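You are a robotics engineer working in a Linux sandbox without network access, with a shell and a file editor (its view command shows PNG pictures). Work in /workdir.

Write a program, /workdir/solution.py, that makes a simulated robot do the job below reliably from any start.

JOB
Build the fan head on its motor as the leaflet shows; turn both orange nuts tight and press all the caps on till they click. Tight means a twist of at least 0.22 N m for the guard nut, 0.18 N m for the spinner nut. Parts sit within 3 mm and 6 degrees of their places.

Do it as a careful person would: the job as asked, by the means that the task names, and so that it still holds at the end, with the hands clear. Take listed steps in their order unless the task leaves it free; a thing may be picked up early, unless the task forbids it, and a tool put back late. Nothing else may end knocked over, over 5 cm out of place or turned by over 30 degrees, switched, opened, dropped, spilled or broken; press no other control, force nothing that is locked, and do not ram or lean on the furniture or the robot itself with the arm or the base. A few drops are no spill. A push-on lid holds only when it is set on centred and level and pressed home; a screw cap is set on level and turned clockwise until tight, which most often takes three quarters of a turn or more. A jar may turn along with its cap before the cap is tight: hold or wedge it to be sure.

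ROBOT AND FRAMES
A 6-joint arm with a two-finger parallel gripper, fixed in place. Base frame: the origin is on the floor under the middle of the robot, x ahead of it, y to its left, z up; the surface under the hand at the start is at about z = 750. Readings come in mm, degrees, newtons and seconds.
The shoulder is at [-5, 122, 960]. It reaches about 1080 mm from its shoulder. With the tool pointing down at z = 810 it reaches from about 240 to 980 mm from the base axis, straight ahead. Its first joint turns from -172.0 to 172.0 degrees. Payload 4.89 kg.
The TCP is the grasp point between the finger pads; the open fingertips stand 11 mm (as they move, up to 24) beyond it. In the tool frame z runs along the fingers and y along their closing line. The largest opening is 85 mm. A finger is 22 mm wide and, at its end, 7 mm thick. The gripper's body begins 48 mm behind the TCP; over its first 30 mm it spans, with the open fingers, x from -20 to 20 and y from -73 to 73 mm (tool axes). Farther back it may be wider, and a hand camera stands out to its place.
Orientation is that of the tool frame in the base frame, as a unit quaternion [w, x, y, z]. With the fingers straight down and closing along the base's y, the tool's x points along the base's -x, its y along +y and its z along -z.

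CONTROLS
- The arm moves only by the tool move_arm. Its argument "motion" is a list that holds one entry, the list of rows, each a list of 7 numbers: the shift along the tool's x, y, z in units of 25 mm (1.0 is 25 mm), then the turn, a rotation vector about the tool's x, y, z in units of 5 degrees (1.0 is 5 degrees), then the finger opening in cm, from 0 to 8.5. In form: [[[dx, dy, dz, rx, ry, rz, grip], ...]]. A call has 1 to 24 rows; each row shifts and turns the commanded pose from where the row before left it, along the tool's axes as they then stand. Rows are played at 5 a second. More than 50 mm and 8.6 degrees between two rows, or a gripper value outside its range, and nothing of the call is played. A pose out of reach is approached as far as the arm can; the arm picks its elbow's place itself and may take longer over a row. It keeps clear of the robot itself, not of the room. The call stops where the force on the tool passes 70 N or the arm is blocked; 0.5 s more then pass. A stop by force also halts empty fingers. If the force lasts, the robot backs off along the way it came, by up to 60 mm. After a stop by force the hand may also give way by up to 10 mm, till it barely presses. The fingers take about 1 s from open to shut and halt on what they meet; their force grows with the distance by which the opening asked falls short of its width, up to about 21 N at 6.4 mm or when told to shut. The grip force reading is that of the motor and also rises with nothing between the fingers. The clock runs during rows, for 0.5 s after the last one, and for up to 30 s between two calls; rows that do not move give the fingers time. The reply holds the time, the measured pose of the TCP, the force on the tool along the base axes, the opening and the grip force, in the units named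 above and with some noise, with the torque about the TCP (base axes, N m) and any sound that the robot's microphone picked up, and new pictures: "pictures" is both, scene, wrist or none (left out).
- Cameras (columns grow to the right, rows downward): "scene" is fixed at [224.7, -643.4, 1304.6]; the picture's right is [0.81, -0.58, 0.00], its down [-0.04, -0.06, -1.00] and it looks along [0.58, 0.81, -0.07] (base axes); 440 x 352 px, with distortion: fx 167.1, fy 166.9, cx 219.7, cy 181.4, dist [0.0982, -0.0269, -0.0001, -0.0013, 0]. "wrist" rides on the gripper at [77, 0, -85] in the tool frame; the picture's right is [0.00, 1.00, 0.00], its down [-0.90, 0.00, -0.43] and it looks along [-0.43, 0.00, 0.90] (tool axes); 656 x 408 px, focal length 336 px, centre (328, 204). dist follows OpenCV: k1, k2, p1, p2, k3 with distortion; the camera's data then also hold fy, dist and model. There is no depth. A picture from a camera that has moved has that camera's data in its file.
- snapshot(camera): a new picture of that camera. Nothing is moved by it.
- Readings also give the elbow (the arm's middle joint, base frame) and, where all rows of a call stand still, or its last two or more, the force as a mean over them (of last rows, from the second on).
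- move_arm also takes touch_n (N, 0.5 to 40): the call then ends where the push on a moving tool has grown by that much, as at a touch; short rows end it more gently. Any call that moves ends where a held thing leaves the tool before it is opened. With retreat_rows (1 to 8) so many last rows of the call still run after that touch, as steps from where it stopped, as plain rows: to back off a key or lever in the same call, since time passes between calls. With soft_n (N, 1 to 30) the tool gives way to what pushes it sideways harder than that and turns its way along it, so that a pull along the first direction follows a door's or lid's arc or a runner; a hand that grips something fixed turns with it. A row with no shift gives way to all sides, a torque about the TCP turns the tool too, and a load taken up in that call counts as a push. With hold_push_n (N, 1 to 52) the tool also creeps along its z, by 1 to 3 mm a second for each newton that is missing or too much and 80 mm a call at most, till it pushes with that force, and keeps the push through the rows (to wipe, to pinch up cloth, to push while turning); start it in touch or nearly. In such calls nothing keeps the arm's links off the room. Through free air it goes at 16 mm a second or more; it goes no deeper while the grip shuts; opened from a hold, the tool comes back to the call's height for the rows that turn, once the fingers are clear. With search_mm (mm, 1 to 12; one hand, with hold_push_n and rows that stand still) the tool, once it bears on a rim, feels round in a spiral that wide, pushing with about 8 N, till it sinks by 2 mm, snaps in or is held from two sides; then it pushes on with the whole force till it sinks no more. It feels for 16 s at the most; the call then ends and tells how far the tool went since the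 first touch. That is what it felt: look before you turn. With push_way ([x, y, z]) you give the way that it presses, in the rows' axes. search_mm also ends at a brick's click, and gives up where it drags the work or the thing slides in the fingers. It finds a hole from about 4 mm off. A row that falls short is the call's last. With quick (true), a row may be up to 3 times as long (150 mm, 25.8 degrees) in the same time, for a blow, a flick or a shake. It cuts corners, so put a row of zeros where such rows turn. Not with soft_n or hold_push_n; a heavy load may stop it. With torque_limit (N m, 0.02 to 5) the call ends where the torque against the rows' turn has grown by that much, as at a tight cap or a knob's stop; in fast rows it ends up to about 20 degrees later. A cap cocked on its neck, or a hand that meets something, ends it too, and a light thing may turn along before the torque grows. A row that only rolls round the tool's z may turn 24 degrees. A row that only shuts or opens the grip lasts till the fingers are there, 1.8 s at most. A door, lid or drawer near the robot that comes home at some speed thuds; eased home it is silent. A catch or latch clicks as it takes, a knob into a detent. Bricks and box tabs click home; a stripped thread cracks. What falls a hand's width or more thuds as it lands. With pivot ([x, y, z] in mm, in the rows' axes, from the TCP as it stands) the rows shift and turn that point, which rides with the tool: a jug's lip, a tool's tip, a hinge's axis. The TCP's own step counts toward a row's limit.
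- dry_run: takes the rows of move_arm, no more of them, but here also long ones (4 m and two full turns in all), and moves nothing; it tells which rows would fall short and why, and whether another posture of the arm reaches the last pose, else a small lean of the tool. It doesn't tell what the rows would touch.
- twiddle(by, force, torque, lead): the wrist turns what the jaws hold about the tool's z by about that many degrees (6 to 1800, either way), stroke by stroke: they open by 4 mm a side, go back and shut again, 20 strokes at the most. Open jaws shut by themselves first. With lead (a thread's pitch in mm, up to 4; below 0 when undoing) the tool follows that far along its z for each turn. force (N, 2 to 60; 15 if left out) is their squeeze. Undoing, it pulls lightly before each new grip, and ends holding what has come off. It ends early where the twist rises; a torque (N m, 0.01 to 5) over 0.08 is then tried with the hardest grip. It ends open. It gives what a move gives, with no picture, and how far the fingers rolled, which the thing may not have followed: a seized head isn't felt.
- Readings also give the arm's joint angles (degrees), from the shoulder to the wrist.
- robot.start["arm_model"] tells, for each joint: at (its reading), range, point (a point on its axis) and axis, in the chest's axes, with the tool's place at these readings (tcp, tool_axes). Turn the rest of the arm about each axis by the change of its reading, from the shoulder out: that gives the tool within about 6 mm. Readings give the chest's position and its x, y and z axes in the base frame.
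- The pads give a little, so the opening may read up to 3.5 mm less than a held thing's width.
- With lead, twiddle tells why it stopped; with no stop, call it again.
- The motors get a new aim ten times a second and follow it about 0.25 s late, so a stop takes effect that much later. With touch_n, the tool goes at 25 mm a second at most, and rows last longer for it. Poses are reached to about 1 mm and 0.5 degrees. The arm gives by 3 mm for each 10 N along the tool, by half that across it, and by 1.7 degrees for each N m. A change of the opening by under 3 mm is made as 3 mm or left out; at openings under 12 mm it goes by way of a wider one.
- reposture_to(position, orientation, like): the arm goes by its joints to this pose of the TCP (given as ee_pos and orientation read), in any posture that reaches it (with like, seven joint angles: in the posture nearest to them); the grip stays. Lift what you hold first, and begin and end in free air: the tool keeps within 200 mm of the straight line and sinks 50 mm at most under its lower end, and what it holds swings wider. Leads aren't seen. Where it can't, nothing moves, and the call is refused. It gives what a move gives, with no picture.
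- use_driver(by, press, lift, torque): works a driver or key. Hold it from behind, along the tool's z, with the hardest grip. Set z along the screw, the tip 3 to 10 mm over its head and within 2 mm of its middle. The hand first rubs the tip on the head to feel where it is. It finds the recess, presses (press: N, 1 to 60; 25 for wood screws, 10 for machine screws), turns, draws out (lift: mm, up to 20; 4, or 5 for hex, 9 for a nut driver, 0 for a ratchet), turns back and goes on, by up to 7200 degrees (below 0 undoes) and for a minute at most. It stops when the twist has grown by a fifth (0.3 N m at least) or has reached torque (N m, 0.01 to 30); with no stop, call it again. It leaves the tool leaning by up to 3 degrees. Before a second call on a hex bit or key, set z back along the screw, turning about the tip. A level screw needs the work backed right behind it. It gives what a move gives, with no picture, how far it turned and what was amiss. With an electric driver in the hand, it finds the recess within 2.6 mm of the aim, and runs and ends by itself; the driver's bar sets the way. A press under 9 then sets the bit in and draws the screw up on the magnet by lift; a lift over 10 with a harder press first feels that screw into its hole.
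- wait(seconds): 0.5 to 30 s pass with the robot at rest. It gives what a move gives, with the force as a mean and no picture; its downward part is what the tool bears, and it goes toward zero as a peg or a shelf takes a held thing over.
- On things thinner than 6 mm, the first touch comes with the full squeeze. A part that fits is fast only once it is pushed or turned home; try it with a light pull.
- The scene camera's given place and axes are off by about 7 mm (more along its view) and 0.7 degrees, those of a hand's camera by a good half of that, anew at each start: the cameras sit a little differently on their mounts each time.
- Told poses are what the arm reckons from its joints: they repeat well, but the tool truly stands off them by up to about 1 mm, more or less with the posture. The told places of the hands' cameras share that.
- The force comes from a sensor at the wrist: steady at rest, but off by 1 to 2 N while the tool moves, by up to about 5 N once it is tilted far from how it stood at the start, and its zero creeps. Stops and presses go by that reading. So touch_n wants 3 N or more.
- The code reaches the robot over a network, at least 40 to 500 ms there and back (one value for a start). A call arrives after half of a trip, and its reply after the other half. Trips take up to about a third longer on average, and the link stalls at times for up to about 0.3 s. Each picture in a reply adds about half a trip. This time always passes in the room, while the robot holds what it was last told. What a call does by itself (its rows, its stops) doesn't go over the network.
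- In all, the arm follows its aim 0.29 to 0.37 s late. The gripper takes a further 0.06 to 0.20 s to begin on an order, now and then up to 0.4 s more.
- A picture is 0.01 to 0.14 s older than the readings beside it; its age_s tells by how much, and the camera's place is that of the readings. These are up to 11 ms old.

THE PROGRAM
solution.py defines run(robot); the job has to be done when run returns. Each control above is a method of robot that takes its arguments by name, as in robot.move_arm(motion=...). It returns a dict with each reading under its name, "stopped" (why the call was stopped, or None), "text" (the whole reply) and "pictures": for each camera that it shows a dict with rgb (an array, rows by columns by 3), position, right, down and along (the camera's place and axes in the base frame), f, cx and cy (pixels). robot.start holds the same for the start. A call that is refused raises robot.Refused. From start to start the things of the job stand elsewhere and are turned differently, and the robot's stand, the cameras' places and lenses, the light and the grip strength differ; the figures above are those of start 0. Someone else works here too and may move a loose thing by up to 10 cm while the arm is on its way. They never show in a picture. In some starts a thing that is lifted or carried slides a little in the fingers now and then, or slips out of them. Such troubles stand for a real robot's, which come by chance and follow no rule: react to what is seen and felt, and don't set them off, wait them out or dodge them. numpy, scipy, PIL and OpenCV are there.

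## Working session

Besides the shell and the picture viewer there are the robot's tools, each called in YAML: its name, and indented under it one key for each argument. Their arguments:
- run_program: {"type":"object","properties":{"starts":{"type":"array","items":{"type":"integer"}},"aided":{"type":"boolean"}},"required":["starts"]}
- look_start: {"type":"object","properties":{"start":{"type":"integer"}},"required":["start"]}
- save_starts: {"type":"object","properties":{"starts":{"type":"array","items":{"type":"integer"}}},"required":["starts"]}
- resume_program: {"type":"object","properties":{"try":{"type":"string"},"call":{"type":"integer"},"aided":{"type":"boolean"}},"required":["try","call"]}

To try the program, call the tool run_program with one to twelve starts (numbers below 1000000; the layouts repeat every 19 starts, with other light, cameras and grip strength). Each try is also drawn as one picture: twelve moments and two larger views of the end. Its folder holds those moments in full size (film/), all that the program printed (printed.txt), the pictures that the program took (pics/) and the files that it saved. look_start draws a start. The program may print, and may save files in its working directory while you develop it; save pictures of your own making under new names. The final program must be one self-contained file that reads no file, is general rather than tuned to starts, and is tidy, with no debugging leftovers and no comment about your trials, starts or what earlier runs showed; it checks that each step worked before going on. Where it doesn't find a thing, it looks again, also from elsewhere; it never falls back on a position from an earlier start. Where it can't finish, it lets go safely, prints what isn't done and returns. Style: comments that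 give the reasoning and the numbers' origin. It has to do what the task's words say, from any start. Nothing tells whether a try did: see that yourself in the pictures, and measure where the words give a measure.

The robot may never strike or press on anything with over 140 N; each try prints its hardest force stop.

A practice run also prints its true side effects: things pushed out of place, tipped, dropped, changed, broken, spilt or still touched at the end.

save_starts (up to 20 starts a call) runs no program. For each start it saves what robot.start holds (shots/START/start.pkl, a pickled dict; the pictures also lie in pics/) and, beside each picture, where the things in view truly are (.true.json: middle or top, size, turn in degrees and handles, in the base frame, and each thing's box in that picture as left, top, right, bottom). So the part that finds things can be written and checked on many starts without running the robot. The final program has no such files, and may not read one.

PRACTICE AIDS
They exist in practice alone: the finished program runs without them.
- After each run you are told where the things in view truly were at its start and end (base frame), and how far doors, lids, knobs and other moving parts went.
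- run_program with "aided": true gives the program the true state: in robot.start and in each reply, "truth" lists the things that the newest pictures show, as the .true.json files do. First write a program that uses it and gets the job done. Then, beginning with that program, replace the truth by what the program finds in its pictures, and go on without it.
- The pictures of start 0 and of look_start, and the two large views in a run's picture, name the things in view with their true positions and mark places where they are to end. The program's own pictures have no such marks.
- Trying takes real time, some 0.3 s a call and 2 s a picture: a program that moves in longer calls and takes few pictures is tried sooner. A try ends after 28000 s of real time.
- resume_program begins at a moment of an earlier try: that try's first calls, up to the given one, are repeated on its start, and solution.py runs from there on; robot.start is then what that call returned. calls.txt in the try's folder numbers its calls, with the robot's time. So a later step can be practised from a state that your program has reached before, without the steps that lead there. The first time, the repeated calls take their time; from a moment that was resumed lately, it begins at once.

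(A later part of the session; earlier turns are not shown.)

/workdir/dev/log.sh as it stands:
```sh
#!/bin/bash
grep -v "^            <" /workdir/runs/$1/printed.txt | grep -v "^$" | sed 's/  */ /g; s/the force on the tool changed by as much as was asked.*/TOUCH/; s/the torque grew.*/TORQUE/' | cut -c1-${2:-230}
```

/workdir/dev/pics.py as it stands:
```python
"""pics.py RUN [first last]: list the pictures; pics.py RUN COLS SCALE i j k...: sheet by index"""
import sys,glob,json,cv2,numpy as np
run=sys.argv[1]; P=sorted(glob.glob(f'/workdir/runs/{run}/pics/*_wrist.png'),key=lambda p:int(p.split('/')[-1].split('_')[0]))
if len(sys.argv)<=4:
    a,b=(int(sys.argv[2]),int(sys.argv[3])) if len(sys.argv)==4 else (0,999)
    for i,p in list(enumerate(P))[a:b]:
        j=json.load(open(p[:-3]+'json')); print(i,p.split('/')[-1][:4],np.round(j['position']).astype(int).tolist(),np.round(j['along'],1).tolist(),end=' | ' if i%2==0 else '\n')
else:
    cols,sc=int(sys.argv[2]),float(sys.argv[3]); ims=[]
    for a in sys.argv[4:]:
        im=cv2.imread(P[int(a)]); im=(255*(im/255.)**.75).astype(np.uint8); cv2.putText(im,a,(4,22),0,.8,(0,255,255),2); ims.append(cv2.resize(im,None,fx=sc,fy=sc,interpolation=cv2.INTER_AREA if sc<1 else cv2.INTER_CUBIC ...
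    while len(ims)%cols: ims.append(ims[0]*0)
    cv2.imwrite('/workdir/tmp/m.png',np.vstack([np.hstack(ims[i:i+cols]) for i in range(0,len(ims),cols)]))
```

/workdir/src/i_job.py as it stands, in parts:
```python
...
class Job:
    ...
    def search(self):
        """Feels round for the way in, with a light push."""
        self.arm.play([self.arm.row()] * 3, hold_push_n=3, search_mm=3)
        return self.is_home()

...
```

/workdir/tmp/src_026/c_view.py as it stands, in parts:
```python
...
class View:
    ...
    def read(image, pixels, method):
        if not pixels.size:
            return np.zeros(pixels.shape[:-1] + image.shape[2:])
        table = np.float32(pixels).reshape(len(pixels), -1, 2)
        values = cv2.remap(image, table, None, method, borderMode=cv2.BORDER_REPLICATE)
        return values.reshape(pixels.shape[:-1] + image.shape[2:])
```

run_program:
  starts: [210,211,212,213,214,215,216,217,218,219,227,228]

```text
start 210: the program ran to its end; ended at 1049 s after 360 calls; force stops 0; side effects: none; picture: runs/028_start210/film.png
truly, at the start (base frame, mm): rear guard middle [373.0, 680.0, 784.0], turned -15.0 degrees; guard washer middle [537.0, 622.0, 768.0], turned -45.0 degrees; drive collar middle [428.0, 513.0, 769.0], turned -45.0 degrees; vane hub middle [757.0, 403.0, 766.0], turned -45.0 degrees; fan vane middle [383.0, 447.0, 775.0], turned 45.0 degrees; fan vane middle [433.0, 398.0, 775.0], turned 45.0 degrees; fan vane middle [482.0, 348.0, 775.0], turned 45.0 degrees; fan vane middle [532.0, 299.0, 775.0], turned 45.0 degrees; fan vane middle [581.0, 249.0, 775.0], turned 45.0 degrees; clamp disc middle [700.0, 346.0, 769.0], turned -45.0 degrees; front guard middle [815.0, 239.0, 786.0], turned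 -15.0 degrees; guard nut middle [477.0, 562.0, 765.0], turned -45.0 degrees; spinner nut middle [648.0, 295.0, 769.0], turned -45.0 degrees; rim cap middle [429.0, 308.0, 757.0], turned -13.0 degrees; rim cap middle [319.0, 419.0, 757.0], turned -110.0 degrees; rim cap middle [679.0, 109.0, 765.0], turned -38.0 degrees
truly, at the end (base frame, mm): rear guard middle [598.0, 463.0, 874.0], turned -45.0 degrees; vane hub middle [598.0, 464.0, 884.0], turned -46.0 degrees; fan vane middle [549.0, 471.0, 887.0], turned 172.0 degrees; fan vane middle [572.0, 420.0, 887.0], turned -122.0 degrees; fan vane middle [632.0, 426.0, 887.0], turned -50.0 degrees; fan vane middle [590.0, 513.0, 887.0], turned 100.0 degrees; fan vane middle [645.0, 483.0, 887.0], turned 22.0 degrees; clamp disc middle [598.0, 463.0, 894.0], turned -35.0 degrees; front guard middle [599.0, 463.0, 916.0], turned 15.0 degrees; guard nut middle [598.0, 463.0, 861.0], turned -60.0 degrees; rim cap middle [569.0, 356.0, 898.0], turned 17.0 degrees; rim cap middle [520.0, 542.0, 898.0], turned 159.0 degrees; rim cap middle [627.0, 570.0, 898.0], turned 7.0 degrees; rim cap middle [705.0, 492.0, 898.0], turned -47.0 degrees; rim cap middle [676.0, 385.0, 898.0], turned 12.0 degrees; hub cap middle [599.0, 463.0, 944.0], turned -15.0 degrees
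The fan head is built, both nuts are tight, and 7 of 7 caps were heard to click.

start 211: the program ran to its end; ended at 1195 s after 379 calls; force stops 0; side effects: none; picture: runs/028_start211/film.png
truly, at the start (base frame, mm): rear guard middle [409.0, 786.0, 784.0], turned -15.0 degrees; guard washer middle [573.0, 728.0, 768.0], turned -45.0 degrees; drive collar middle [463.0, 619.0, 769.0], turned -45.0 degrees; vane hub middle [792.0, 509.0, 766.0], turned -45.0 degrees; fan vane middle [419.0, 553.0, 775.0], turned 45.0 degrees; fan vane middle [468.0, 504.0, 775.0], turned 45.0 degrees; fan vane middle [518.0, 454.0, 775.0], turned 45.0 degrees; fan vane middle [567.0, 405.0, 775.0], turned 45.0 degrees; fan vane middle [617.0, 355.0, 775.0], turned 45.0 degrees; clamp disc middle [735.0, 453.0, 769.0], turned -45.0 degrees; front guard middle [850.0, 345.0, 786.0], turned -15.0 degrees; guard nut middle [545.0, 636.0, 765.0], turned 156.0 degrees; spinner nut middle [665.0, 437.0, 769.0], turned -177.0 degrees; rim cap middle [666.0, 305.0, 765.0], turned -45.0 degrees; rim cap middle [369.0, 602.0, 765.0], turned -45.0 degrees; rim cap middle [672.0, 267.0, 765.0], turned -14.0 degrees
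truly, at the end (base frame, mm): rear guard middle [633.0, 569.0, 874.0], turned -46.0 degrees; guard washer middle [633.0, 569.0, 852.0], turned -60.0 degrees; vane hub middle [633.0, 570.0, 884.0], turned -42.0 degrees; fan vane middle [614.0, 523.0, 887.0], turned -111.0 degrees; fan vane middle [669.0, 534.0, 887.0], turned -46.0 degrees; fan vane middle [583.0, 575.0, 887.0], turned 174.0 degrees; fan vane middle [625.0, 619.0, 887.0], turned 98.0 degrees; fan vane middle [676.0, 596.0, 887.0], turned 33.0 degrees; clamp disc middle [632.0, 569.0, 894.0], turned -36.0 degrees; front guard middle [633.0, 568.0, 916.0], turned 14.0 degrees; guard nut middle [633.0, 569.0, 861.0], turned 171.0 degrees; rim cap middle [663.0, 676.0, 898.0], turned -31.0 degrees; rim cap middle [741.0, 596.0, 898.0], turned -76.0 degrees; rim cap middle [526.0, 541.0, 898.0], turned 177.0 degrees; rim cap middle [556.0, 648.0, 898.0], turned -17.0 degrees; rim cap middle [711.0, 489.0, 899.0], turned 156.0 degrees
The fan head is built, both nuts are tight, and 7 of 7 caps were heard to click.

start 212: the program ran to its end; ended at 1273 s after 429 calls; force stops 0; side effects: none; picture: runs/028_start212/film.png
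truly, at the start (base frame, mm): rear guard middle [409.0, 716.0, 784.0], turned -15.0 degrees; guard washer middle [573.0, 658.0, 768.0], turned -45.0 degrees; drive collar middle [463.0, 548.0, 769.0], turned -45.0 degrees; vane hub middle [792.0, 438.0, 766.0], turned -45.0 degrees; fan vane middle [419.0, 482.0, 775.0], turned 45.0 degrees; fan vane middle [468.0, 433.0, 775.0], turned 45.0 degrees; fan vane middle [518.0, 383.0, 775.0], turned 45.0 degrees; fan vane middle [567.0, 334.0, 775.0], turned 45.0 degrees; fan vane middle [617.0, 284.0, 775.0], turned 45.0 degrees; clamp disc middle [735.0, 382.0, 769.0], turned -45.0 degrees; front guard middle [850.0, 274.0, 786.0], turned -15.0 degrees; guard nut middle [513.0, 598.0, 765.0], turned -45.0 degrees; spinner nut middle [684.0, 330.0, 769.0], turned -45.0 degrees; rim cap middle [576.0, 233.0, 757.0], turned 31.0 degrees; rim cap middle [239.0, 555.0, 757.0], turned 139.0 degrees; rim cap middle [694.0, 180.0, 765.0], turned 90.0 degrees
truly, at the end (base frame, mm): rear guard middle [633.0, 498.0, 874.0], turned -46.0 degrees; guard washer middle [632.0, 499.0, 852.0], turned -61.0 degrees; vane hub middle [633.0, 499.0, 884.0], turned -49.0 degrees; fan vane middle [584.0, 508.0, 887.0], turned 170.0 degrees; fan vane middle [678.0, 520.0, 887.0], turned 26.0 degrees; fan vane middle [627.0, 549.0, 887.0], turned 98.0 degrees; fan vane middle [606.0, 457.0, 887.0], turned -124.0 degrees; fan vane middle [668.0, 462.0, 887.0], turned -46.0 degrees; clamp disc middle [633.0, 498.0, 894.0], turned -36.0 degrees; front guard middle [632.0, 499.0, 916.0], turned 14.0 degrees; guard nut middle [633.0, 499.0, 861.0], turned -58.0 degrees; rim cap middle [710.0, 419.0, 899.0], turned 119.0 degrees; rim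 cap middle [525.0, 471.0, 898.0], turned 25.0 degrees; rim cap middle [663.0, 605.0, 898.0], turned 134.0 degrees; rim cap middle [555.0, 578.0, 898.0], turned 19.0 degrees; rim cap middle [740.0, 526.0, 898.0], turned -31.0 degrees
The fan head is built, both nuts are tight, and 7 of 7 caps were heard to click.

start 213: the program ran to its end; ended at 1009 s after 333 calls; force stops 0; side effects: none; picture: runs/028_start213/film.png
truly, at the start (base frame, mm): rear guard middle [388.0, 658.0, 784.0], turned 122.0 degrees; guard washer middle [573.0, 587.0, 768.0], turned -45.0 degrees; drive collar middle [463.0, 477.0, 769.0], turned -45.0 degrees; vane hub middle [792.0, 368.0, 766.0], turned -45.0 degrees; fan vane middle [419.0, 412.0, 775.0], turned 45.0 degrees; fan vane middle [468.0, 362.0, 775.0], turned 45.0 degrees; fan vane middle [518.0, 313.0, 775.0], turned 45.0 degrees; fan vane middle [567.0, 263.0, 775.0], turned 45.0 degrees; fan vane middle [617.0, 214.0, 775.0], turned 45.0 degrees; clamp disc middle [735.0, 311.0, 769.0], turned -45.0 degrees; front guard middle [850.0, 204.0, 786.0], turned -15.0 degrees; guard nut middle [513.0, 527.0, 765.0], turned -45.0 degrees; spinner nut middle [703.0, 365.0, 769.0], turned 36.0 degrees; rim cap middle [553.0, 185.0, 757.0], turned 170.0 degrees; rim cap middle [314.0, 422.0, 757.0], turned -79.0 degrees; rim cap middle [634.0, 143.0, 765.0], turned -125.0 degrees
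truly, at the end (base frame, mm): rear guard middle [633.0, 428.0, 874.0], turned 75.0 degrees; vane hub middle [633.0, 429.0, 884.0], turned -39.0 degrees; fan vane middle [675.0, 458.0, 887.0], turned 36.0 degrees; fan vane middle [622.0, 478.0, 887.0], turned 101.0 degrees; fan vane middle [672.0, 396.0, 887.0], turned -41.0 degrees; fan vane middle [614.0, 382.0, 887.0], turned -113.0 degrees; fan vane middle [583.0, 433.0, 887.0], turned 173.0 degrees; clamp disc middle [633.0, 428.0, 894.0], turned -35.0 degrees; front guard middle [633.0, 428.0, 916.0], turned 15.0 degrees; guard nut middle [633.0, 428.0, 861.0], turned -63.0 degrees; rim cap middle [314.0, 422.0, 757.0], turned -79.0 degrees; rim cap middle [439.0, 297.0, 757.0], turned -142.0 degrees; rim cap middle [276.0, 466.0, 757.0], turned -69.0 degrees; hub cap middle [774.0, 53.0, 769.0], turned -45.0 degrees; motor housing middle [633.0, 428.0, 833.0], turned -45.0 degrees; fan head tray middle [601.0, 396.0, 764.0], turned -45.0 degrees
Stopped: no front guard could be found and picked up. Not done: front guard, rim cap, hub cap.

start 214: the program ran to its end; ended at 1216 s after 392 calls; force stops 0; side effects: none; picture: runs/028_start214/film.png
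truly, at the start (base frame, mm): rear guard middle [515.0, 751.0, 784.0], turned -15.0 degrees; drive collar middle [569.0, 583.0, 769.0], turned -45.0 degrees; vane hub middle [898.0, 474.0, 766.0], turned -45.0 degrees; fan vane middle [525.0, 518.0, 775.0], turned 45.0 degrees; fan vane middle [574.0, 468.0, 775.0], turned 45.0 degrees; fan vane middle [624.0, 419.0, 775.0], turned 45.0 degrees; fan vane middle [673.0, 369.0, 775.0], turned 45.0 degrees; fan vane middle [723.0, 320.0, 775.0], turned 45.0 degrees; clamp disc middle [841.0, 417.0, 769.0], turned -45.0 degrees; front guard middle [956.0, 310.0, 786.0], turned -15.0 degrees; guard nut middle [619.0, 633.0, 765.0], turned -45.0 degrees; spinner nut middle [793.0, 461.0, 769.0], turned -51.0 degrees; rim cap middle [746.0, 252.0, 765.0], turned -132.0 degrees; rim cap middle [433.0, 500.0, 757.0], turned -55.0 degrees; rim cap middle [775.0, 213.0, 765.0], turned -11.0 degrees; rim cap middle [355.0, 603.0, 757.0], turned 1.0 degrees
truly, at the end (base frame, mm): rear guard middle [739.0, 534.0, 874.0], turned -45.0 degrees; guard washer middle [739.0, 534.0, 852.0], turned -15.0 degrees; vane hub middle [740.0, 534.0, 884.0], turned -44.0 degrees; fan vane middle [777.0, 501.0, 887.0], turned -41.0 degrees; fan vane middle [785.0, 556.0, 887.0], turned 25.0 degrees; fan vane middle [690.0, 543.0, 887.0], turned 169.0 degrees; fan vane middle [719.0, 488.0, 887.0], turned -113.0 degrees; fan vane middle [729.0, 583.0, 887.0], turned 103.0 degrees; clamp disc middle [739.0, 534.0, 894.0], turned -36.0 degrees; front guard middle [740.0, 533.0, 916.0], turned 14.0 degrees; guard nut middle [739.0, 534.0, 861.0], turned -58.0 degrees; rim cap middle [847.0, 562.0, 898.0], turned -131.0 degrees; rim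 cap middle [661.0, 613.0, 898.0], turned 76.0 degrees; rim cap middle [710.0, 427.0, 898.0], turned 31.0 degrees; rim cap middle [769.0, 641.0, 899.0], turned 14.0 degrees; rim cap middle [818.0, 455.0, 899.0], turned -90.0 degrees
The fan head is built, both nuts are tight, and 7 of 7 caps were heard to click.

start 215: the program ran to its end; ended at 1055 s after 375 calls; force stops 0; side effects: none; picture: runs/028_start215/film.png
truly, at the start (base frame, mm): rear guard middle [373.0, 751.0, 784.0], turned -15.0 degrees; guard washer middle [537.0, 693.0, 768.0], turned -45.0 degrees; drive collar middle [428.0, 583.0, 769.0], turned -45.0 degrees; vane hub middle [757.0, 474.0, 766.0], turned -45.0 degrees; fan vane middle [383.0, 518.0, 775.0], turned 45.0 degrees; fan vane middle [433.0, 468.0, 775.0], turned 45.0 degrees; fan vane middle [482.0, 419.0, 775.0], turned 45.0 degrees; fan vane middle [532.0, 369.0, 775.0], turned 45.0 degrees; fan vane middle [581.0, 320.0, 775.0], turned 45.0 degrees; clamp disc middle [700.0, 417.0, 769.0], turned -45.0 degrees; front guard middle [815.0, 310.0, 786.0], turned -15.0 degrees; guard nut middle [503.0, 595.0, 765.0], turned 26.0 degrees; spinner nut middle [648.0, 366.0, 769.0], turned -45.0 degrees; rim cap middle [323.0, 527.0, 765.0], turned 171.0 degrees; rim cap middle [245.0, 629.0, 765.0], turned 75.0 degrees; hub cap middle [739.0, 159.0, 769.0], turned -45.0 degrees
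truly, at the end (base frame, mm): rear guard middle [598.0, 534.0, 874.0], turned -45.0 degrees; guard washer middle [597.0, 535.0, 852.0], turned -30.0 degrees; vane hub middle [598.0, 534.0, 884.0], turned -46.0 degrees; fan vane middle [575.0, 489.0, 887.0], turned -117.0 degrees; fan vane middle [634.0, 499.0, 887.0], turned -43.0 degrees; fan vane middle [548.0, 541.0, 887.0], turned 172.0 degrees; fan vane middle [643.0, 557.0, 887.0], turned 29.0 degrees; fan vane middle [590.0, 583.0, 887.0], turned 101.0 degrees; clamp disc middle [598.0, 534.0, 894.0], turned -35.0 degrees; front guard middle [597.0, 535.0, 916.0], turned 15.0 degrees; guard nut middle [598.0, 534.0, 861.0], turned 25.0 degrees; rim cap middle [676.0, 456.0, 898.0], turned 17.0 degrees; rim cap middle [568.0, 427.0, 898.0], turned 20.0 degrees; rim cap middle [520.0, 613.0, 898.0], turned -100.0 degrees; rim cap middle [705.0, 563.0, 898.0], turned -13.0 degrees; rim cap middle [627.0, 642.0, 898.0], turned 48.0 degrees
The fan head is built, both nuts are tight, and 7 of 7 caps were heard to click.

start 216: the program ran to its end; ended at 1197 s after 375 calls; force stops 0; side effects: none; picture: runs/028_start216/film.png
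truly, at the start (base frame, mm): rear guard middle [409.0, 786.0, 784.0], turned -15.0 degrees; guard washer middle [573.0, 728.0, 768.0], turned -45.0 degrees; drive collar middle [463.0, 619.0, 769.0], turned -45.0 degrees; vane hub middle [759.0, 554.0, 766.0], turned -135.0 degrees; fan vane middle [419.0, 553.0, 775.0], turned 45.0 degrees; fan vane middle [468.0, 504.0, 775.0], turned 45.0 degrees; fan vane middle [518.0, 454.0, 775.0], turned 45.0 degrees; fan vane middle [567.0, 405.0, 775.0], turned 45.0 degrees; fan vane middle [617.0, 355.0, 775.0], turned 45.0 degrees; clamp disc middle [735.0, 453.0, 769.0], turned -45.0 degrees; front guard middle [850.0, 345.0, 786.0], turned -15.0 degrees; guard nut middle [513.0, 668.0, 765.0], turned -45.0 degrees; spinner nut middle [684.0, 401.0, 769.0], turned -45.0 degrees; rim cap middle [699.0, 223.0, 765.0], turned 123.0 degrees; rim cap middle [630.0, 254.0, 757.0], turned 164.0 degrees; rim cap middle [379.0, 499.0, 757.0], turned 51.0 degrees
truly, at the end (base frame, mm): rear guard middle [633.0, 570.0, 874.0], turned -45.0 degrees; guard washer middle [633.0, 570.0, 852.0], turned -30.0 degrees; vane hub middle [633.0, 570.0, 884.0], turned -122.0 degrees; fan vane middle [629.0, 620.0, 887.0], turned 96.0 degrees; fan vane middle [608.0, 527.0, 887.0], turned -120.0 degrees; fan vane middle [679.0, 590.0, 887.0], turned 25.0 degrees; fan vane middle [664.0, 530.0, 887.0], turned -54.0 degrees; fan vane middle [584.0, 581.0, 887.0], turned 168.0 degrees; clamp disc middle [633.0, 570.0, 894.0], turned -36.0 degrees; front guard middle [633.0, 570.0, 916.0], turned 15.0 degrees; guard nut middle [633.0, 570.0, 861.0], turned -59.0 degrees; rim cap middle [555.0, 649.0, 898.0], turned -149.0 degrees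; rim cap middle [711.0, 491.0, 898.0], turned -158.0 degrees; rim cap middle [604.0, 463.0, 898.0], turned -166.0 degrees; rim cap middle [662.0, 677.0, 898.0], turned -15.0 degrees; rim cap middle [740.0, 598.0, 898.0], turned -95.0 degrees
The fan head is built, both nuts are tight, and 7 of 7 caps were heard to click.

start 217: the program ran to its end; ended at 1196 s after 375 calls; force stops 0; side effects: none; picture: runs/028_start217/film.png
truly, at the start (base frame, mm): rear guard middle [550.0, 645.0, 784.0], turned -15.0 degrees; guard washer middle [714.0, 587.0, 768.0], turned -45.0 degrees; drive collar middle [605.0, 477.0, 769.0], turned -45.0 degrees; vane hub middle [933.0, 368.0, 766.0], turned -45.0 degrees; fan vane middle [560.0, 412.0, 775.0], turned 45.0 degrees; fan vane middle [610.0, 362.0, 775.0], turned 45.0 degrees; fan vane middle [659.0, 313.0, 775.0], turned 45.0 degrees; fan vane middle [709.0, 263.0, 775.0], turned 45.0 degrees; fan vane middle [758.0, 214.0, 775.0], turned 45.0 degrees; clamp disc middle [877.0, 311.0, 769.0], turned -45.0 degrees; front guard middle [991.0, 204.0, 786.0], turned -15.0 degrees; guard nut middle [654.0, 527.0, 765.0], turned -45.0 degrees; spinner nut middle [788.0, 286.0, 769.0], turned 129.0 degrees; rim cap middle [511.0, 461.0, 765.0], turned -45.0 degrees; rim cap middle [496.0, 425.0, 765.0], turned 75.0 degrees; rim cap middle [398.0, 549.0, 765.0], turned 130.0 degrees
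truly, at the end (base frame, mm): rear guard middle [775.0, 428.0, 874.0], turned -45.0 degrees; vane hub middle [775.0, 428.0, 884.0], turned -49.0 degrees; fan vane middle [821.0, 449.0, 887.0], turned 25.0 degrees; fan vane middle [806.0, 388.0, 887.0], turned -53.0 degrees; fan vane middle [727.0, 442.0, 887.0], turned 163.0 degrees; fan vane middle [770.0, 478.0, 887.0], turned 97.0 degrees; fan vane middle [750.0, 384.0, 887.0], turned -119.0 degrees; clamp disc middle [774.0, 428.0, 894.0], turned -36.0 degrees; front guard middle [775.0, 428.0, 916.0], turned 15.0 degrees; guard nut middle [775.0, 428.0, 861.0], turned -62.0 degrees; rim cap middle [882.0, 456.0, 898.0], turned 162.0 degrees; rim cap middle [697.0, 507.0, 898.0], turned -60.0 degrees; rim cap middle [746.0, 321.0, 898.0], turned -138.0 degrees; rim cap middle [667.0, 400.0, 898.0], turned 44.0 degrees; rim cap middle [804.0, 535.0, 898.0], turned 0.0 degrees; rim cap middle [853.0, 349.0, 898.0], turned 114.0 degrees
The fan head is built, both nuts are tight, and 7 of 7 caps were heard to click.

start 218: the program ran to its end; ended at 1077 s after 384 calls; force stops 0; side effects: none; picture: runs/028_start218/film.png
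truly, at the start (base frame, mm): rear guard middle [444.0, 680.0, 784.0], turned -15.0 degrees; guard washer middle [608.0, 622.0, 768.0], turned -45.0 degrees; vane hub middle [827.0, 403.0, 766.0], turned -45.0 degrees; fan vane middle [454.0, 447.0, 775.0], turned 45.0 degrees; fan vane middle [504.0, 398.0, 775.0], turned 45.0 degrees; fan vane middle [553.0, 348.0, 775.0], turned 45.0 degrees; fan vane middle [603.0, 299.0, 775.0], turned 45.0 degrees; fan vane middle [652.0, 249.0, 775.0], turned 45.0 degrees; clamp disc middle [771.0, 346.0, 769.0], turned -45.0 degrees; front guard middle [885.0, 239.0, 786.0], turned -15.0 degrees; guard nut middle [548.0, 562.0, 765.0], turned -45.0 degrees; spinner nut middle [705.0, 371.0, 769.0], turned 33.0 degrees; rim cap middle [750.0, 104.0, 765.0], turned 56.0 degrees; rim cap middle [733.0, 168.0, 765.0], turned -45.0 degrees; rim cap middle [248.0, 548.0, 757.0], turned 125.0 degrees; rim cap middle [765.0, 136.0, 765.0], turned -45.0 degrees
truly, at the end (base frame, mm): rear guard middle [668.0, 463.0, 874.0], turned -45.0 degrees; vane hub middle [668.0, 463.0, 884.0], turned -56.0 degrees; fan vane middle [672.0, 514.0, 887.0], turned 84.0 degrees; fan vane middle [697.0, 422.0, 887.0], turned -54.0 degrees; fan vane middle [716.0, 478.0, 887.0], turned 18.0 degrees; fan vane middle [622.0, 483.0, 887.0], turned 156.0 degrees; fan vane middle [638.0, 423.0, 887.0], turned -126.0 degrees; clamp disc middle [669.0, 463.0, 894.0], turned -36.0 degrees; front guard middle [667.0, 464.0, 916.0], turned 15.0 degrees; guard nut middle [668.0, 463.0, 861.0], turned -58.0 degrees; rim cap middle [746.0, 384.0, 898.0], turned -34.0 degrees; rim cap middle [638.0, 356.0, 898.0], turned -3.0 degrees; rim cap middle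 [775.0, 491.0, 898.0], turned -30.0 degrees; rim cap middle [560.0, 435.0, 898.0], turned -86.0 degrees; rim cap middle [697.0, 570.0, 898.0], turned 0.0 degrees; rim cap middle [590.0, 542.0, 898.0], turned 159.0 degrees
The fan head is built, both nuts are tight, and 7 of 7 caps were heard to click.

start 219: the program ran to its end; ended at 1142 s after 387 calls; force stops 0; side effects: none; picture: runs/028_start219/film.png
truly, at the start (base frame, mm): rear guard middle [444.0, 751.0, 784.0], turned -15.0 degrees; guard washer middle [608.0, 693.0, 768.0], turned -45.0 degrees; drive collar middle [499.0, 583.0, 769.0], turned -45.0 degrees; vane hub middle [827.0, 474.0, 766.0], turned -45.0 degrees; fan vane middle [454.0, 518.0, 775.0], turned 45.0 degrees; fan vane middle [504.0, 468.0, 775.0], turned 45.0 degrees; fan vane middle [553.0, 419.0, 775.0], turned 45.0 degrees; fan vane middle [603.0, 369.0, 775.0], turned 45.0 degrees; fan vane middle [652.0, 320.0, 775.0], turned 45.0 degrees; clamp disc middle [771.0, 417.0, 769.0], turned -45.0 degrees; front guard middle [885.0, 310.0, 786.0], turned -15.0 degrees; guard nut middle [548.0, 633.0, 765.0], turned -45.0 degrees; spinner nut middle [692.0, 414.0, 769.0], turned -142.0 degrees; rim cap middle [701.0, 270.0, 765.0], turned -45.0 degrees; rim cap middle [393.0, 549.0, 765.0], turned -156.0 degrees; rim cap middle [687.0, 230.0, 765.0], turned 88.0 degrees
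truly, at the end (base frame, mm): rear guard middle [669.0, 534.0, 874.0], turned -45.0 degrees; vane hub middle [669.0, 534.0, 884.0], turned -51.0 degrees; fan vane middle [620.0, 545.0, 887.0], turned 168.0 degrees; fan vane middle [716.0, 550.0, 887.0], turned 18.0 degrees; fan vane middle [643.0, 491.0, 887.0], turned -121.0 degrees; fan vane middle [702.0, 496.0, 887.0], turned -48.0 degrees; fan vane middle [664.0, 584.0, 887.0], turned 96.0 degrees; clamp disc middle [668.0, 534.0, 894.0], turned -36.0 degrees; front guard middle [669.0, 534.0, 916.0], turned 15.0 degrees; guard nut middle [668.0, 534.0, 861.0], turned -88.0 degrees; rim cap middle [697.0, 641.0, 898.0], turned 7.0 degrees; rim cap middle [748.0, 455.0, 898.0], turned -167.0 degrees; rim cap middle [590.0, 612.0, 898.0], turned -180.0 degrees; rim cap middle [640.0, 426.0, 898.0], turned 15.0 degrees; rim cap middle [776.0, 563.0, 898.0], turned -27.0 degrees; rim cap middle [562.0, 505.0, 898.0], turned -119.0 degrees
The fan head is built, both nuts are tight, and 7 of 7 caps were heard to click.

start 227: the program ran to its end; ended at 1274 s after 421 calls; force stops 0; side effects: none; picture: runs/028_start227/film.png
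truly, at the start (base frame, mm): rear guard middle [585.0, 680.0, 784.0], turned -15.0 degrees; guard washer middle [750.0, 622.0, 768.0], turned -45.0 degrees; drive collar middle [640.0, 513.0, 769.0], turned -45.0 degrees; vane hub middle [969.0, 403.0, 766.0], turned -45.0 degrees; fan vane middle [596.0, 447.0, 775.0], turned 45.0 degrees; fan vane middle [645.0, 398.0, 775.0], turned 45.0 degrees; fan vane middle [695.0, 348.0, 775.0], turned 45.0 degrees; fan vane middle [744.0, 299.0, 775.0], turned 45.0 degrees; fan vane middle [794.0, 249.0, 775.0], turned 45.0 degrees; clamp disc middle [912.0, 346.0, 769.0], turned -45.0 degrees; front guard middle [1027.0, 239.0, 786.0], turned -15.0 degrees; guard nut middle [689.0, 562.0, 765.0], turned -45.0 degrees; spinner nut middle [861.0, 295.0, 769.0], turned -45.0 degrees; rim cap middle [504.0, 448.0, 757.0], turned -54.0 degrees; rim cap middle [426.0, 526.0, 757.0], turned -144.0 degrees; rim cap middle [907.0, 136.0, 765.0], turned -45.0 degrees
truly, at the end (base frame, mm): rear guard middle [810.0, 463.0, 874.0], turned -47.0 degrees; guard washer middle [810.0, 464.0, 852.0], turned -32.0 degrees; vane hub middle [810.0, 464.0, 884.0], turned -48.0 degrees; fan vane middle [807.0, 515.0, 887.0], turned 92.0 degrees; fan vane middle [760.0, 474.0, 887.0], turned 170.0 degrees; fan vane middle [786.0, 420.0, 887.0], turned -118.0 degrees; fan vane middle [845.0, 428.0, 887.0], turned -46.0 degrees; fan vane middle [855.0, 486.0, 887.0], turned 26.0 degrees; clamp disc middle [810.0, 465.0, 894.0], turned -38.0 degrees; front guard middle [810.0, 465.0, 916.0], turned 13.0 degrees; guard nut middle [810.0, 464.0, 861.0], turned -73.0 degrees; spinner nut middle [810.0, 464.0, 908.0], turned -82.0 degrees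; rim cap middle [842.0, 570.0, 898.0], turned -11.0 degrees; rim cap middle [734.0, 545.0, 898.0], turned 125.0 degrees; rim cap middle [885.0, 382.0, 898.0], turned 14.0 degrees; rim cap middle [918.0, 488.0, 898.0], turned 79.0 degrees
The fan head is built, both nuts are tight, and 7 of 7 caps were heard to click.

start 228: the program ran to its end; ended at 1242 s after 413 calls; force stops 0; side effects: none; picture: runs/028_start228/film.png
truly, at the start (base frame, mm): rear guard middle [444.0, 610.0, 784.0], turned -15.0 degrees; guard washer middle [608.0, 552.0, 768.0], turned -45.0 degrees; drive collar middle [499.0, 442.0, 769.0], turned -45.0 degrees; vane hub middle [827.0, 332.0, 766.0], turned -45.0 degrees; fan vane middle [454.0, 376.0, 775.0], turned 45.0 degrees; fan vane middle [504.0, 327.0, 775.0], turned 45.0 degrees; fan vane middle [553.0, 277.0, 775.0], turned 45.0 degrees; fan vane middle [603.0, 228.0, 775.0], turned 45.0 degrees; fan vane middle [652.0, 178.0, 775.0], turned 45.0 degrees; clamp disc middle [771.0, 276.0, 769.0], turned -45.0 degrees; front guard middle [885.0, 168.0, 786.0], turned -15.0 degrees; guard nut middle [548.0, 491.0, 765.0], turned -45.0 degrees; spinner nut middle [719.0, 224.0, 769.0], turned -45.0 degrees; rim cap middle [637.0, 101.0, 757.0], turned 23.0 degrees; rim cap middle [363.0, 431.0, 765.0], turned -96.0 degrees; rim cap middle [707.0, 69.0, 765.0], turned -77.0 degrees
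truly, at the end (base frame, mm): rear guard middle [669.0, 392.0, 874.0], turned -45.0 degrees; guard washer middle [669.0, 393.0, 852.0], turned -60.0 degrees; vane hub middle [669.0, 393.0, 884.0], turned -52.0 degrees; fan vane middle [666.0, 443.0, 887.0], turned 94.0 degrees; fan vane middle [639.0, 353.0, 887.0], turned -128.0 degrees; fan vane middle [717.0, 408.0, 887.0], turned 16.0 degrees; fan vane middle [620.0, 406.0, 887.0], turned 166.0 degrees; fan vane middle [701.0, 354.0, 887.0], turned -50.0 degrees; clamp disc middle [669.0, 393.0, 894.0], turned -36.0 degrees; front guard middle [669.0, 392.0, 916.0], turned 15.0 degrees; guard nut middle [668.0, 393.0, 861.0], turned -63.0 degrees; rim cap middle [747.0, 314.0, 898.0], turned 166.0 degrees; rim cap middle [698.0, 500.0, 898.0], turned -96.0 degrees; rim cap middle [640.0, 285.0, 898.0], turned -46.0 degrees; rim cap middle [777.0, 421.0, 898.0], turned -30.0 degrees; rim cap middle [591.0, 471.0, 898.0], turned 51.0 degrees
The fan head is built, both nuts are tight, and 7 of 7 caps were heard to click.
```

```bash
cd /workdir; python dev/pics.py 028_start213 58 84 | sed 's/, /,/g'; ls runs/028_start213/film; python - <<'E'
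import glob,cv2,numpy as np
ims=[]
for d in sorted(glob.glob('/workdir/runs/028_*')):
    im=cv2.imread(d+'/film.png')[600:1000,640:1280].copy(); P=sorted(glob.glob(d+'/pics/*_wrist.png')); im=cv2.imread(P[-1]); im=(255*(im/255.)**.75).astype(np.uint8); cv2.putText(im,d[-3:],(4,26),0,1,(0,255,255),2); ims.append(cv2.resize(im,None,fx=.7,fy=.7,interpolation=cv2.INTER_AREA))
cv2.imwrite('/workdir/tmp/m.png',np.vstack([np.hstack(ims[i:i+3]) for i in range(0,12,3)]))
E
```

```text
58 250_ [602,125,1073] [-0.1,0.4,-0.9] | 59 251_ [718,157,923] [-0.1,0.4,-0.9]
60 257_ [671,361,1034] [-0.2,0.4,-0.9] | 61 302_ [640,352,1070] [-0.0,0.4,-0.9]
62 303_ [610,475,1125] [0.2,-0.4,-0.9] | 63 304_ [656,381,1125] [-0.2,0.4,-0.9]
64 305_ [730,129,1084] [0.0,0.4,-0.9] | 65 306_ [849,130,960] [-0.0,0.4,-0.9]
66 312_ [674,363,1090] [-0.2,0.4,-0.9] | 67 314_ [689,376,1085] [-0.3,0.3,-0.9]
68 315_ [565,395,1085] [0.4,0.2,-0.9] | 69 316_ [625,505,1085] [0.0,-0.4,-0.9]
70 317_ [690,375,1085] [-0.3,0.3,-0.9] | 71 318_ [566,396,1085] [0.4,0.2,-0.9]
72 319_ [626,505,1085] [0.0,-0.4,-0.9] | 73 320_ [692,18,1139] [0.3,0.3,-0.9]
74 321_ [533,171,1138] [0.3,0.3,-0.9] | 75 322_ [376,325,1138] [0.3,0.3,-0.9]
76 323_ [221,481,1139] [0.3,0.3,-0.9] | 77 324_ [792,430,1085] [-0.4,-0.0,-0.9]
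78 326_ [582,280,1084] [0.1,0.4,-0.9] | 79 327_ [512,529,1085] [0.3,-0.3,-0.9]
80 328_ [705,269,1138] [0.3,-0.3,-0.9] | 81 329_ [550,427,1139] [0.3,-0.3,-0.9]
82 330_ [394,580,1139] [0.3,-0.3,-0.9] | 83 331_ [237,734,1138] [0.3,-0.3,-0.9]
00_0s.png
01_54s.png
02_77s.png
03_121s.png
04_179s.png
05_227s.png
06_321s.png
07_404s.png
08_574s.png
09_794s.png
10_886s.png
11_1009s.png
```

View /workdir/tmp/m.png

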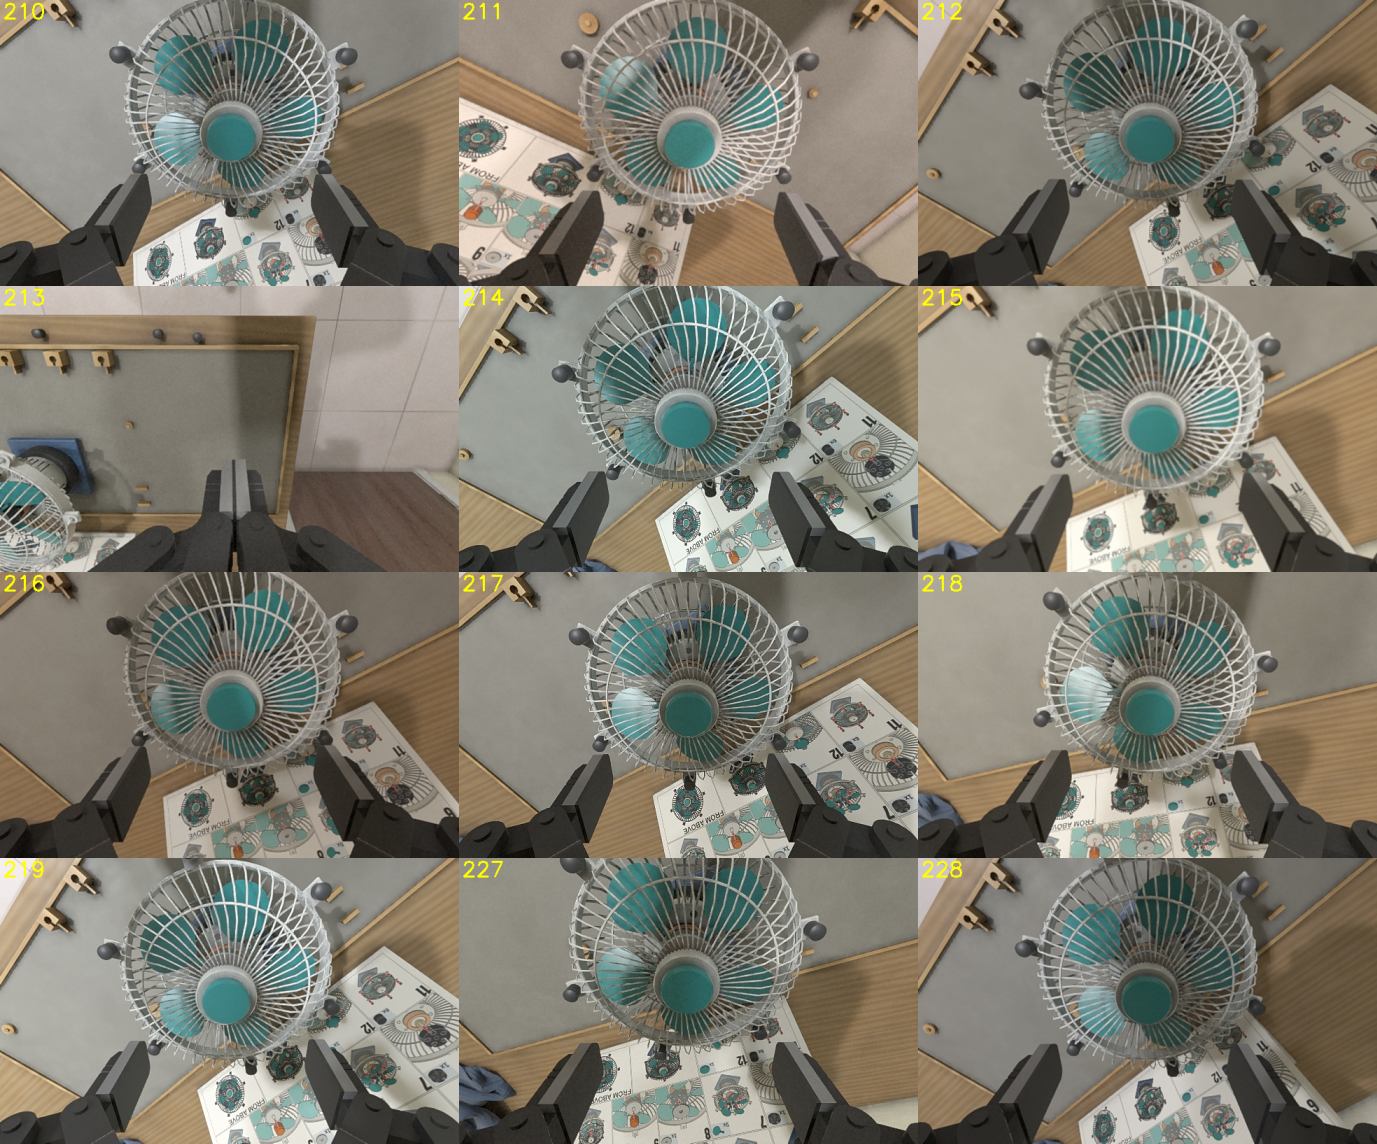

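```bash
cd /workdir && python dev/pics.py 028_start213 3 0.75 65 66 67 68 69 77; sed -n 262,282p runs/028_start213/calls.txt | awk '{printf "%s:%s ",$1,$2}'; python dev/pics.py 028_start213 0 8; ls runs/028_start213/pics/*png | wc -l
```

```text
262:741.7 263:743.8 264:749.4 265:752.0 266:753.0 267:754.5 268:756.9 269:759.3 270:767.2 271:769.6 272:772.0 273:780.7 274:782.9 275:785.0 276:787.2 277:793.8 278:796.6 279:799.4 280:808.5 281:810.7 282:812.9 0 000_ [251, 455, 1209] [0.4, -0.0, -0.9] | 1 001_ [528, 355, 1134] [0.3, 0.3, -0.9]
2 002_ [700, 405, 1025] [-0.4, 0.1, -0.9] | 3 004_ [603, 356, 1026] [0.1, 0.4, -0.9]
4 005_ [555, 453, 1026] [0.4, -0.1, -0.9] | 5 006_ [654, 501, 1026] [-0.1, -0.4, -0.9]
6 013_ [688, 17, 1139] [0.3, 0.3, -0.9] | 7 015_ [533, 171, 1139] [0.3, 0.3, -0.9]
134
```

View /workdir/tmp/m.png

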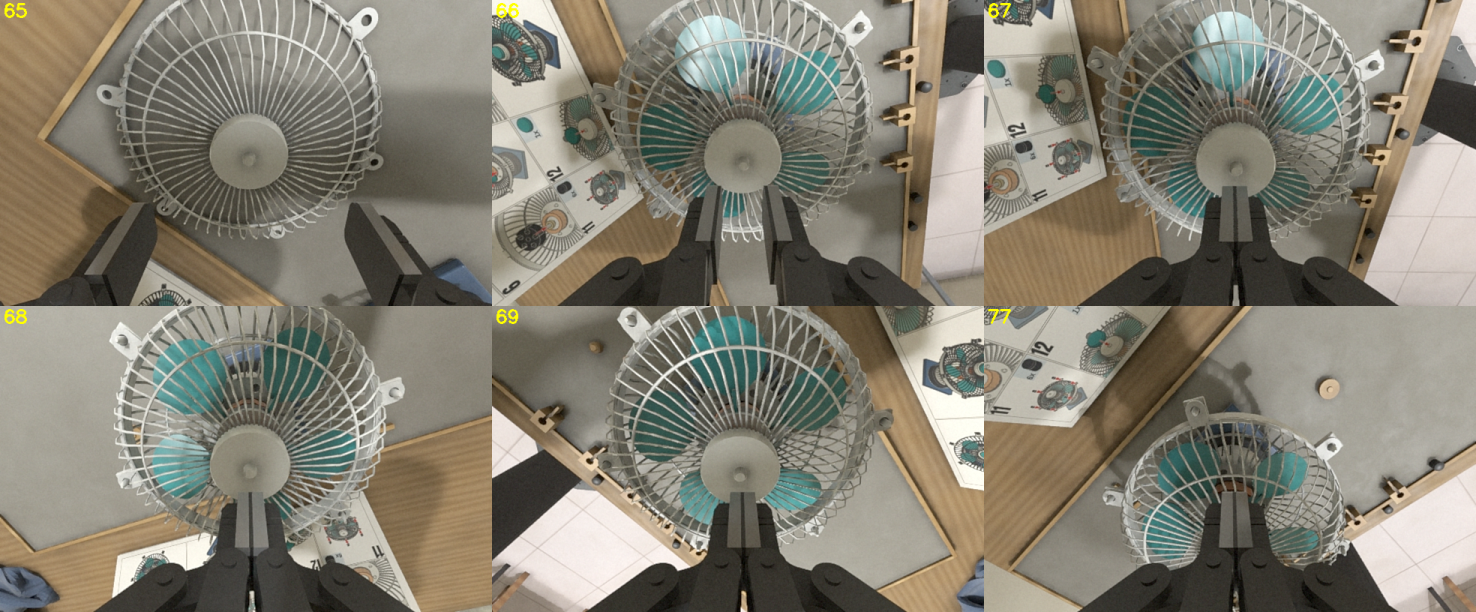

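save_starts:
  starts: [213]

```text
shots/213: start.pkl, pics/000_scene.true.json, pics/000_wrist.true.json
```

```bash
cd /workdir && python - <<'E'
import glob,re
n=0
for d in sorted(glob.glob('runs/*/printed.txt')):
    L=open(d).read().split('\n'); kind=None; tg=None
    if not any('INSTALL' in l for l in L): continue
    n+=1
    for i,l in enumerate(L):
        m=re.search(r'INSTALL (\D+)',l)
        if m: kind=m[1]
        if 'left the tool' in l and '!!' not in l and '[' in l and 'built' not in l:
            nxt=next((x for x in L[i:i+8] if 'look_for_fallen' in x),'')
            print(d[5:17],kind,re.sub(' +',' ',re.search(r'\[.*?\]',l)[0]),re.sub(' +',' ',nxt[nxt.find('true'):])[:120],'| OK' if any('is built' in x for x in L) else '| --')
print(n)
E
dev/log.sh 021_start110 170 | awk '/INSTALL rear guard/{f=1} /INSTALL guard washer/{f=0} /INSTALL front guard/{f=1} /INSTALL rim cap/{f=0} f'
```

```text
016_start5/p rear guard  [-218.2 -59.6 146.8]  | --
017_start0/p rim cap  [ -95.9 -167.1 267.6]  | --
017_start4/p vane  [ -11.1 -188.3 115.4]  | OK
017_start5/p front guard  [312.3 -9.2 214.9]  | --
018_start11/ vane  [ -8.9 -187.1 174.5] true [([689.0, 25.0, -753.0], 163)]  | --
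018_start5/p drive collar  [-144. -78. 189.5] true [([-124.0, -67.0, 3.0], 180)] <drive collar [-124. -68.2 -0. ] yaw 0.0 tilt 0.0 q 0.65 err [-0.6 -1.1 0.2] tilt 180 | OK
018_start5/p drive collar  [-114.3 -61.1 189. ] true [([-119.0, -98.0, 3.0], 180)] <drive collar [-118.5 -98.2 -0. ] yaw 0.0 tilt 0.0 q 0.71 err [-0.2 -0.1 0.2] tilt 18 | OK
018_start5/p rim cap  [-154.1 -177.5 205.6] true [([-154.0, -174.0, 7.0], 0)] <rim cap [-153.5 -174.2 0. ] yaw 0.0 tilt 0.0 q 0.62 err [ 0.2 -0.6 0.3] tilt 0> | OK
019_start11/ rim cap  [225.7 -88.9 58. ] true [([279.0, -133.0, 8.0], 90)] <rim cap [ 277.1 -127.4 7. ] yaw -135.0 tilt 90.0 q 0.69 err [-2.2 0.8 -0.9] tilt 90> | OK
019_start17/ drive collar  [-156.3 -84.5 158.4] true [([-155.0, -85.0, 11.0], 0)] <drive collar [-156. -84.5 8. ] yaw 0.0 tilt 0.0 q 0.73 err [-0.6 0.7 -0.1] tilt 0> | OK
019_start17/ vane  [-109.2 -188.5 84.7] true [([-49.0, -192.0, 15.0], 10)] <vane [ -46.8 -224.2 22. ] yaw 47.5 tilt 9.8 q 0.81 err [0.2 0.8 0.6] tilt 10 dyaw 0. | OK
021_start103 vane  [-178.2 -118.1 84.4] true [([-119.0, -146.0, 7.0], 18)] <vane [-114. -175.3 22.1] yaw 57.9 tilt 22.8 q 0.63 err [0.6 0.8 1.7] tilt 18 dyaw 3. | OK
021_start103 rim cap  [-214.9 -80.8 45. ] true [([-257.0, -118.0, 8.0], 0)] <rim cap [-257.5 -117.8 0. ] yaw 0.0 tilt 0.0 q 0.73 err [-0.5 0.6 -0.7] tilt 0> | OK
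021_start103 rim cap  [215. -80.3 182.8] true [([215.0, -99.0, 8.0], 180)] <rim cap [214.8 -98.1 0. ] yaw 0.0 tilt 0.0 q 0.60 err [ 0.5 0.6 -0.7] tilt 180> | OK
021_start103 rim cap  [211.5 -94.2 148.8] true [([217.0, -90.0, 8.0], 180)] <rim cap [215.8 -88.4 0. ] yaw 0.0 tilt 0.0 q 0.67 err [ 0.1 1.7 -0.7] tilt 180> | OK
021_start105 rear guard  [-407.2 -56.9 181.2] true [([-338.0, -18.0, 26.0], 0)] <rear guard [-338.8 -18.2 1.6] yaw 45.8 tilt 0.6 q 0.73 err [-0.5 0.4 1.6] tilt 0 dyaw | OK
021_start110 vane  [-215.8 -80.7 93.1] true [([-181.0, -80.0, 8.0], 38)] <vane [-213.2 -90.1 12.2] yaw -23.3 tilt 38.8 q 0.78 err [-0.1 -0.3 0.8] tilt 38 dyaw  | OK
021_start110 vane  [-214.7 -79.9 106.6] true [([-233.0, -102.0, 6.0], 18)] <vane [-204.1 -85.2 14.6] yaw 167.1 tilt 19.1 q 0.75 err [ 0.7 -0.4 -0. ] tilt 18 dya | OK
021_start113 vane  [-201.7 -94. 70.6] true [([-146.0, -141.0, 5.0], 18)] <vane [-156.6 -171. 15.4] yaw 29.0 tilt 18.7 q 0.79 err [0.4 1.1 1.3] tilt 18 dyaw 0. | OK
021_start117 vane  [206.5 -91.1 101. ] true [([171.0, -175.0, 7.0], 19)] <vane [ 166.9 -207.3 16.6] yaw 41.5 tilt 19.8 q 0.72 err [-0.5 -0. -0.1] tilt 19 dyaw  | --
021_start118 front guard  [311.1 -2.6 176.7] true [([310.0, -4.0, 28.0], 0)] <front guard [310.4 -4. 0.7] yaw 44.2 tilt 0.2 q 0.79 err [ 0.5 -0.2 -2.1] tilt 0 dyaw 0 | OK
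023_start103 rim cap  [215. -80.2 40.3] true [([244.0, -73.0, 8.0], 88)] <rim cap [246.7 -78.1 7. ] yaw 90.0 tilt 90.0 q 0.64 err [-0.7 1. -0.7] tilt 88> | OK
023_start103 rim cap  [200.8 -72.1 192.1] true [([163.0, -86.0, 8.0], 0)] <rim cap [161.7 -84.9 -0. ] yaw 0.0 tilt 0.0 q 0.72 err [-0.6 1.6 -0.7] tilt 0> | OK
56
 13 34 INSTALL rear guard 1 cpu 14
 13 34 choose => plan cost 0.2 held [ 0. 108.7 51.3] w 33.5 ([-216.2 -58.9 51.3] yaw 15 lean 0) -> ([ 54.3 -94.1 141.3] yaw -15 lean 0) 
 15 50 inspect <rear guard [-310.2 -4.3 0. ] yaw 44.7 tilt 0.0 q 0.80 err [ 2.7 -0.9 0. ] tilt 0 dyaw -0.3> => <rear guard [-311.3 -4.8 -0.1] yaw 44.8 tilt 0.2 q 0.80 err
 15 50 choose => plan cost 0.1 held [ 0. 108.7 51.3] w 33.5 ([-217.3 -59.6 51.2] yaw 15 lean 0) -> ([ 54.3 -94.1 141.3] yaw -15 lean 0) 
 18 57 grasp plan cost 0.1 held [ -0.3 108.7 52.5] w 33.5 ([-217.1 -60. 51.6] yaw 15 lean 0) -> ([ 54.4 -94.6 141.7] yaw -15 lean 0) => True w 21.4
 20 65 check_hold => None moved [-0.1 -3. 9.9] turned [ 3.8 -0.4 0.1] err [ 0.3 0.1 -1.2] tilt 4 dyaw -0.1
 22 71 [ 55.3 -94.9 143.9] F [0.2, -0.5, 0.9] w 21.4 stopped in row 13: TOUCH
 22 71 lower 18 => True [ 0.1 0.1 89.2] goal [-0. 0. 90.]
 25 78 check_seat rear guard => <rear guard [ 0.6 -0.5 90. ] yaw 15.0 tilt 0.2 q 0.51 err [ 0.7 -0.3 -0. ] tilt 0 dyaw -0.0>True
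 265 748 INSTALL front guard 13 cpu 41
 265 748 choose => plan cost 0.2 held [ 0. 0. 61.2] w 62 ([313.5 -4.3 61.2] yaw 90 lean 0) -> ([ 0.6 -1. 190.7] yaw 120 lean 0) 
 267 753 inspect <front guard [313.5 -4.3 0. ] yaw 44.6 tilt 0.0 q 0.69 err [ 1. -0.7 -2.4] tilt 0 dyaw -0.4> => <front guard [311.5 -4.6 -0.2] yaw 44.7 tilt 0.2 q 0.79 e
 267 753 choose => plan cost 0.2 held [-0. 0. 61.2] w 62 ([311.7 -4.6 61. ] yaw 90 lean 0) -> ([ 0.6 -1. 190.7] yaw 120 lean 0) 
 270 761 grasp plan cost 0.2 held [ 0.1 0. 62.4] w 62 ([311.6 -4.8 62.3] yaw 90 lean 0) -> ([ 0.6 -1.2 191.9] yaw 120 lean 0) => True w 48.4
 272 769 check_hold => None moved [ 0.3 0. -0.1] turned [ 0. 0.2 -0.1] err [ 0.4 0.5 -3.9] tilt 0 dyaw 0.0
 274 774 [ 0.9 -1.3 191.9] F [0.5, -0.3, 3.1] w 48.4 stopped in row 11: TOUCH
 274 774 lower 13 => True [ 1. -1.2 129.5] goal [ 0.6 -1. 129.5]
 277 780 check_seat front guard => <front guard [ 0.9 -1.4 130.1] yaw 74.4 tilt 0.2 q 0.51 err [ 0.4 -0.2 -2.4] tilt 0 dyaw -0.6>True
```

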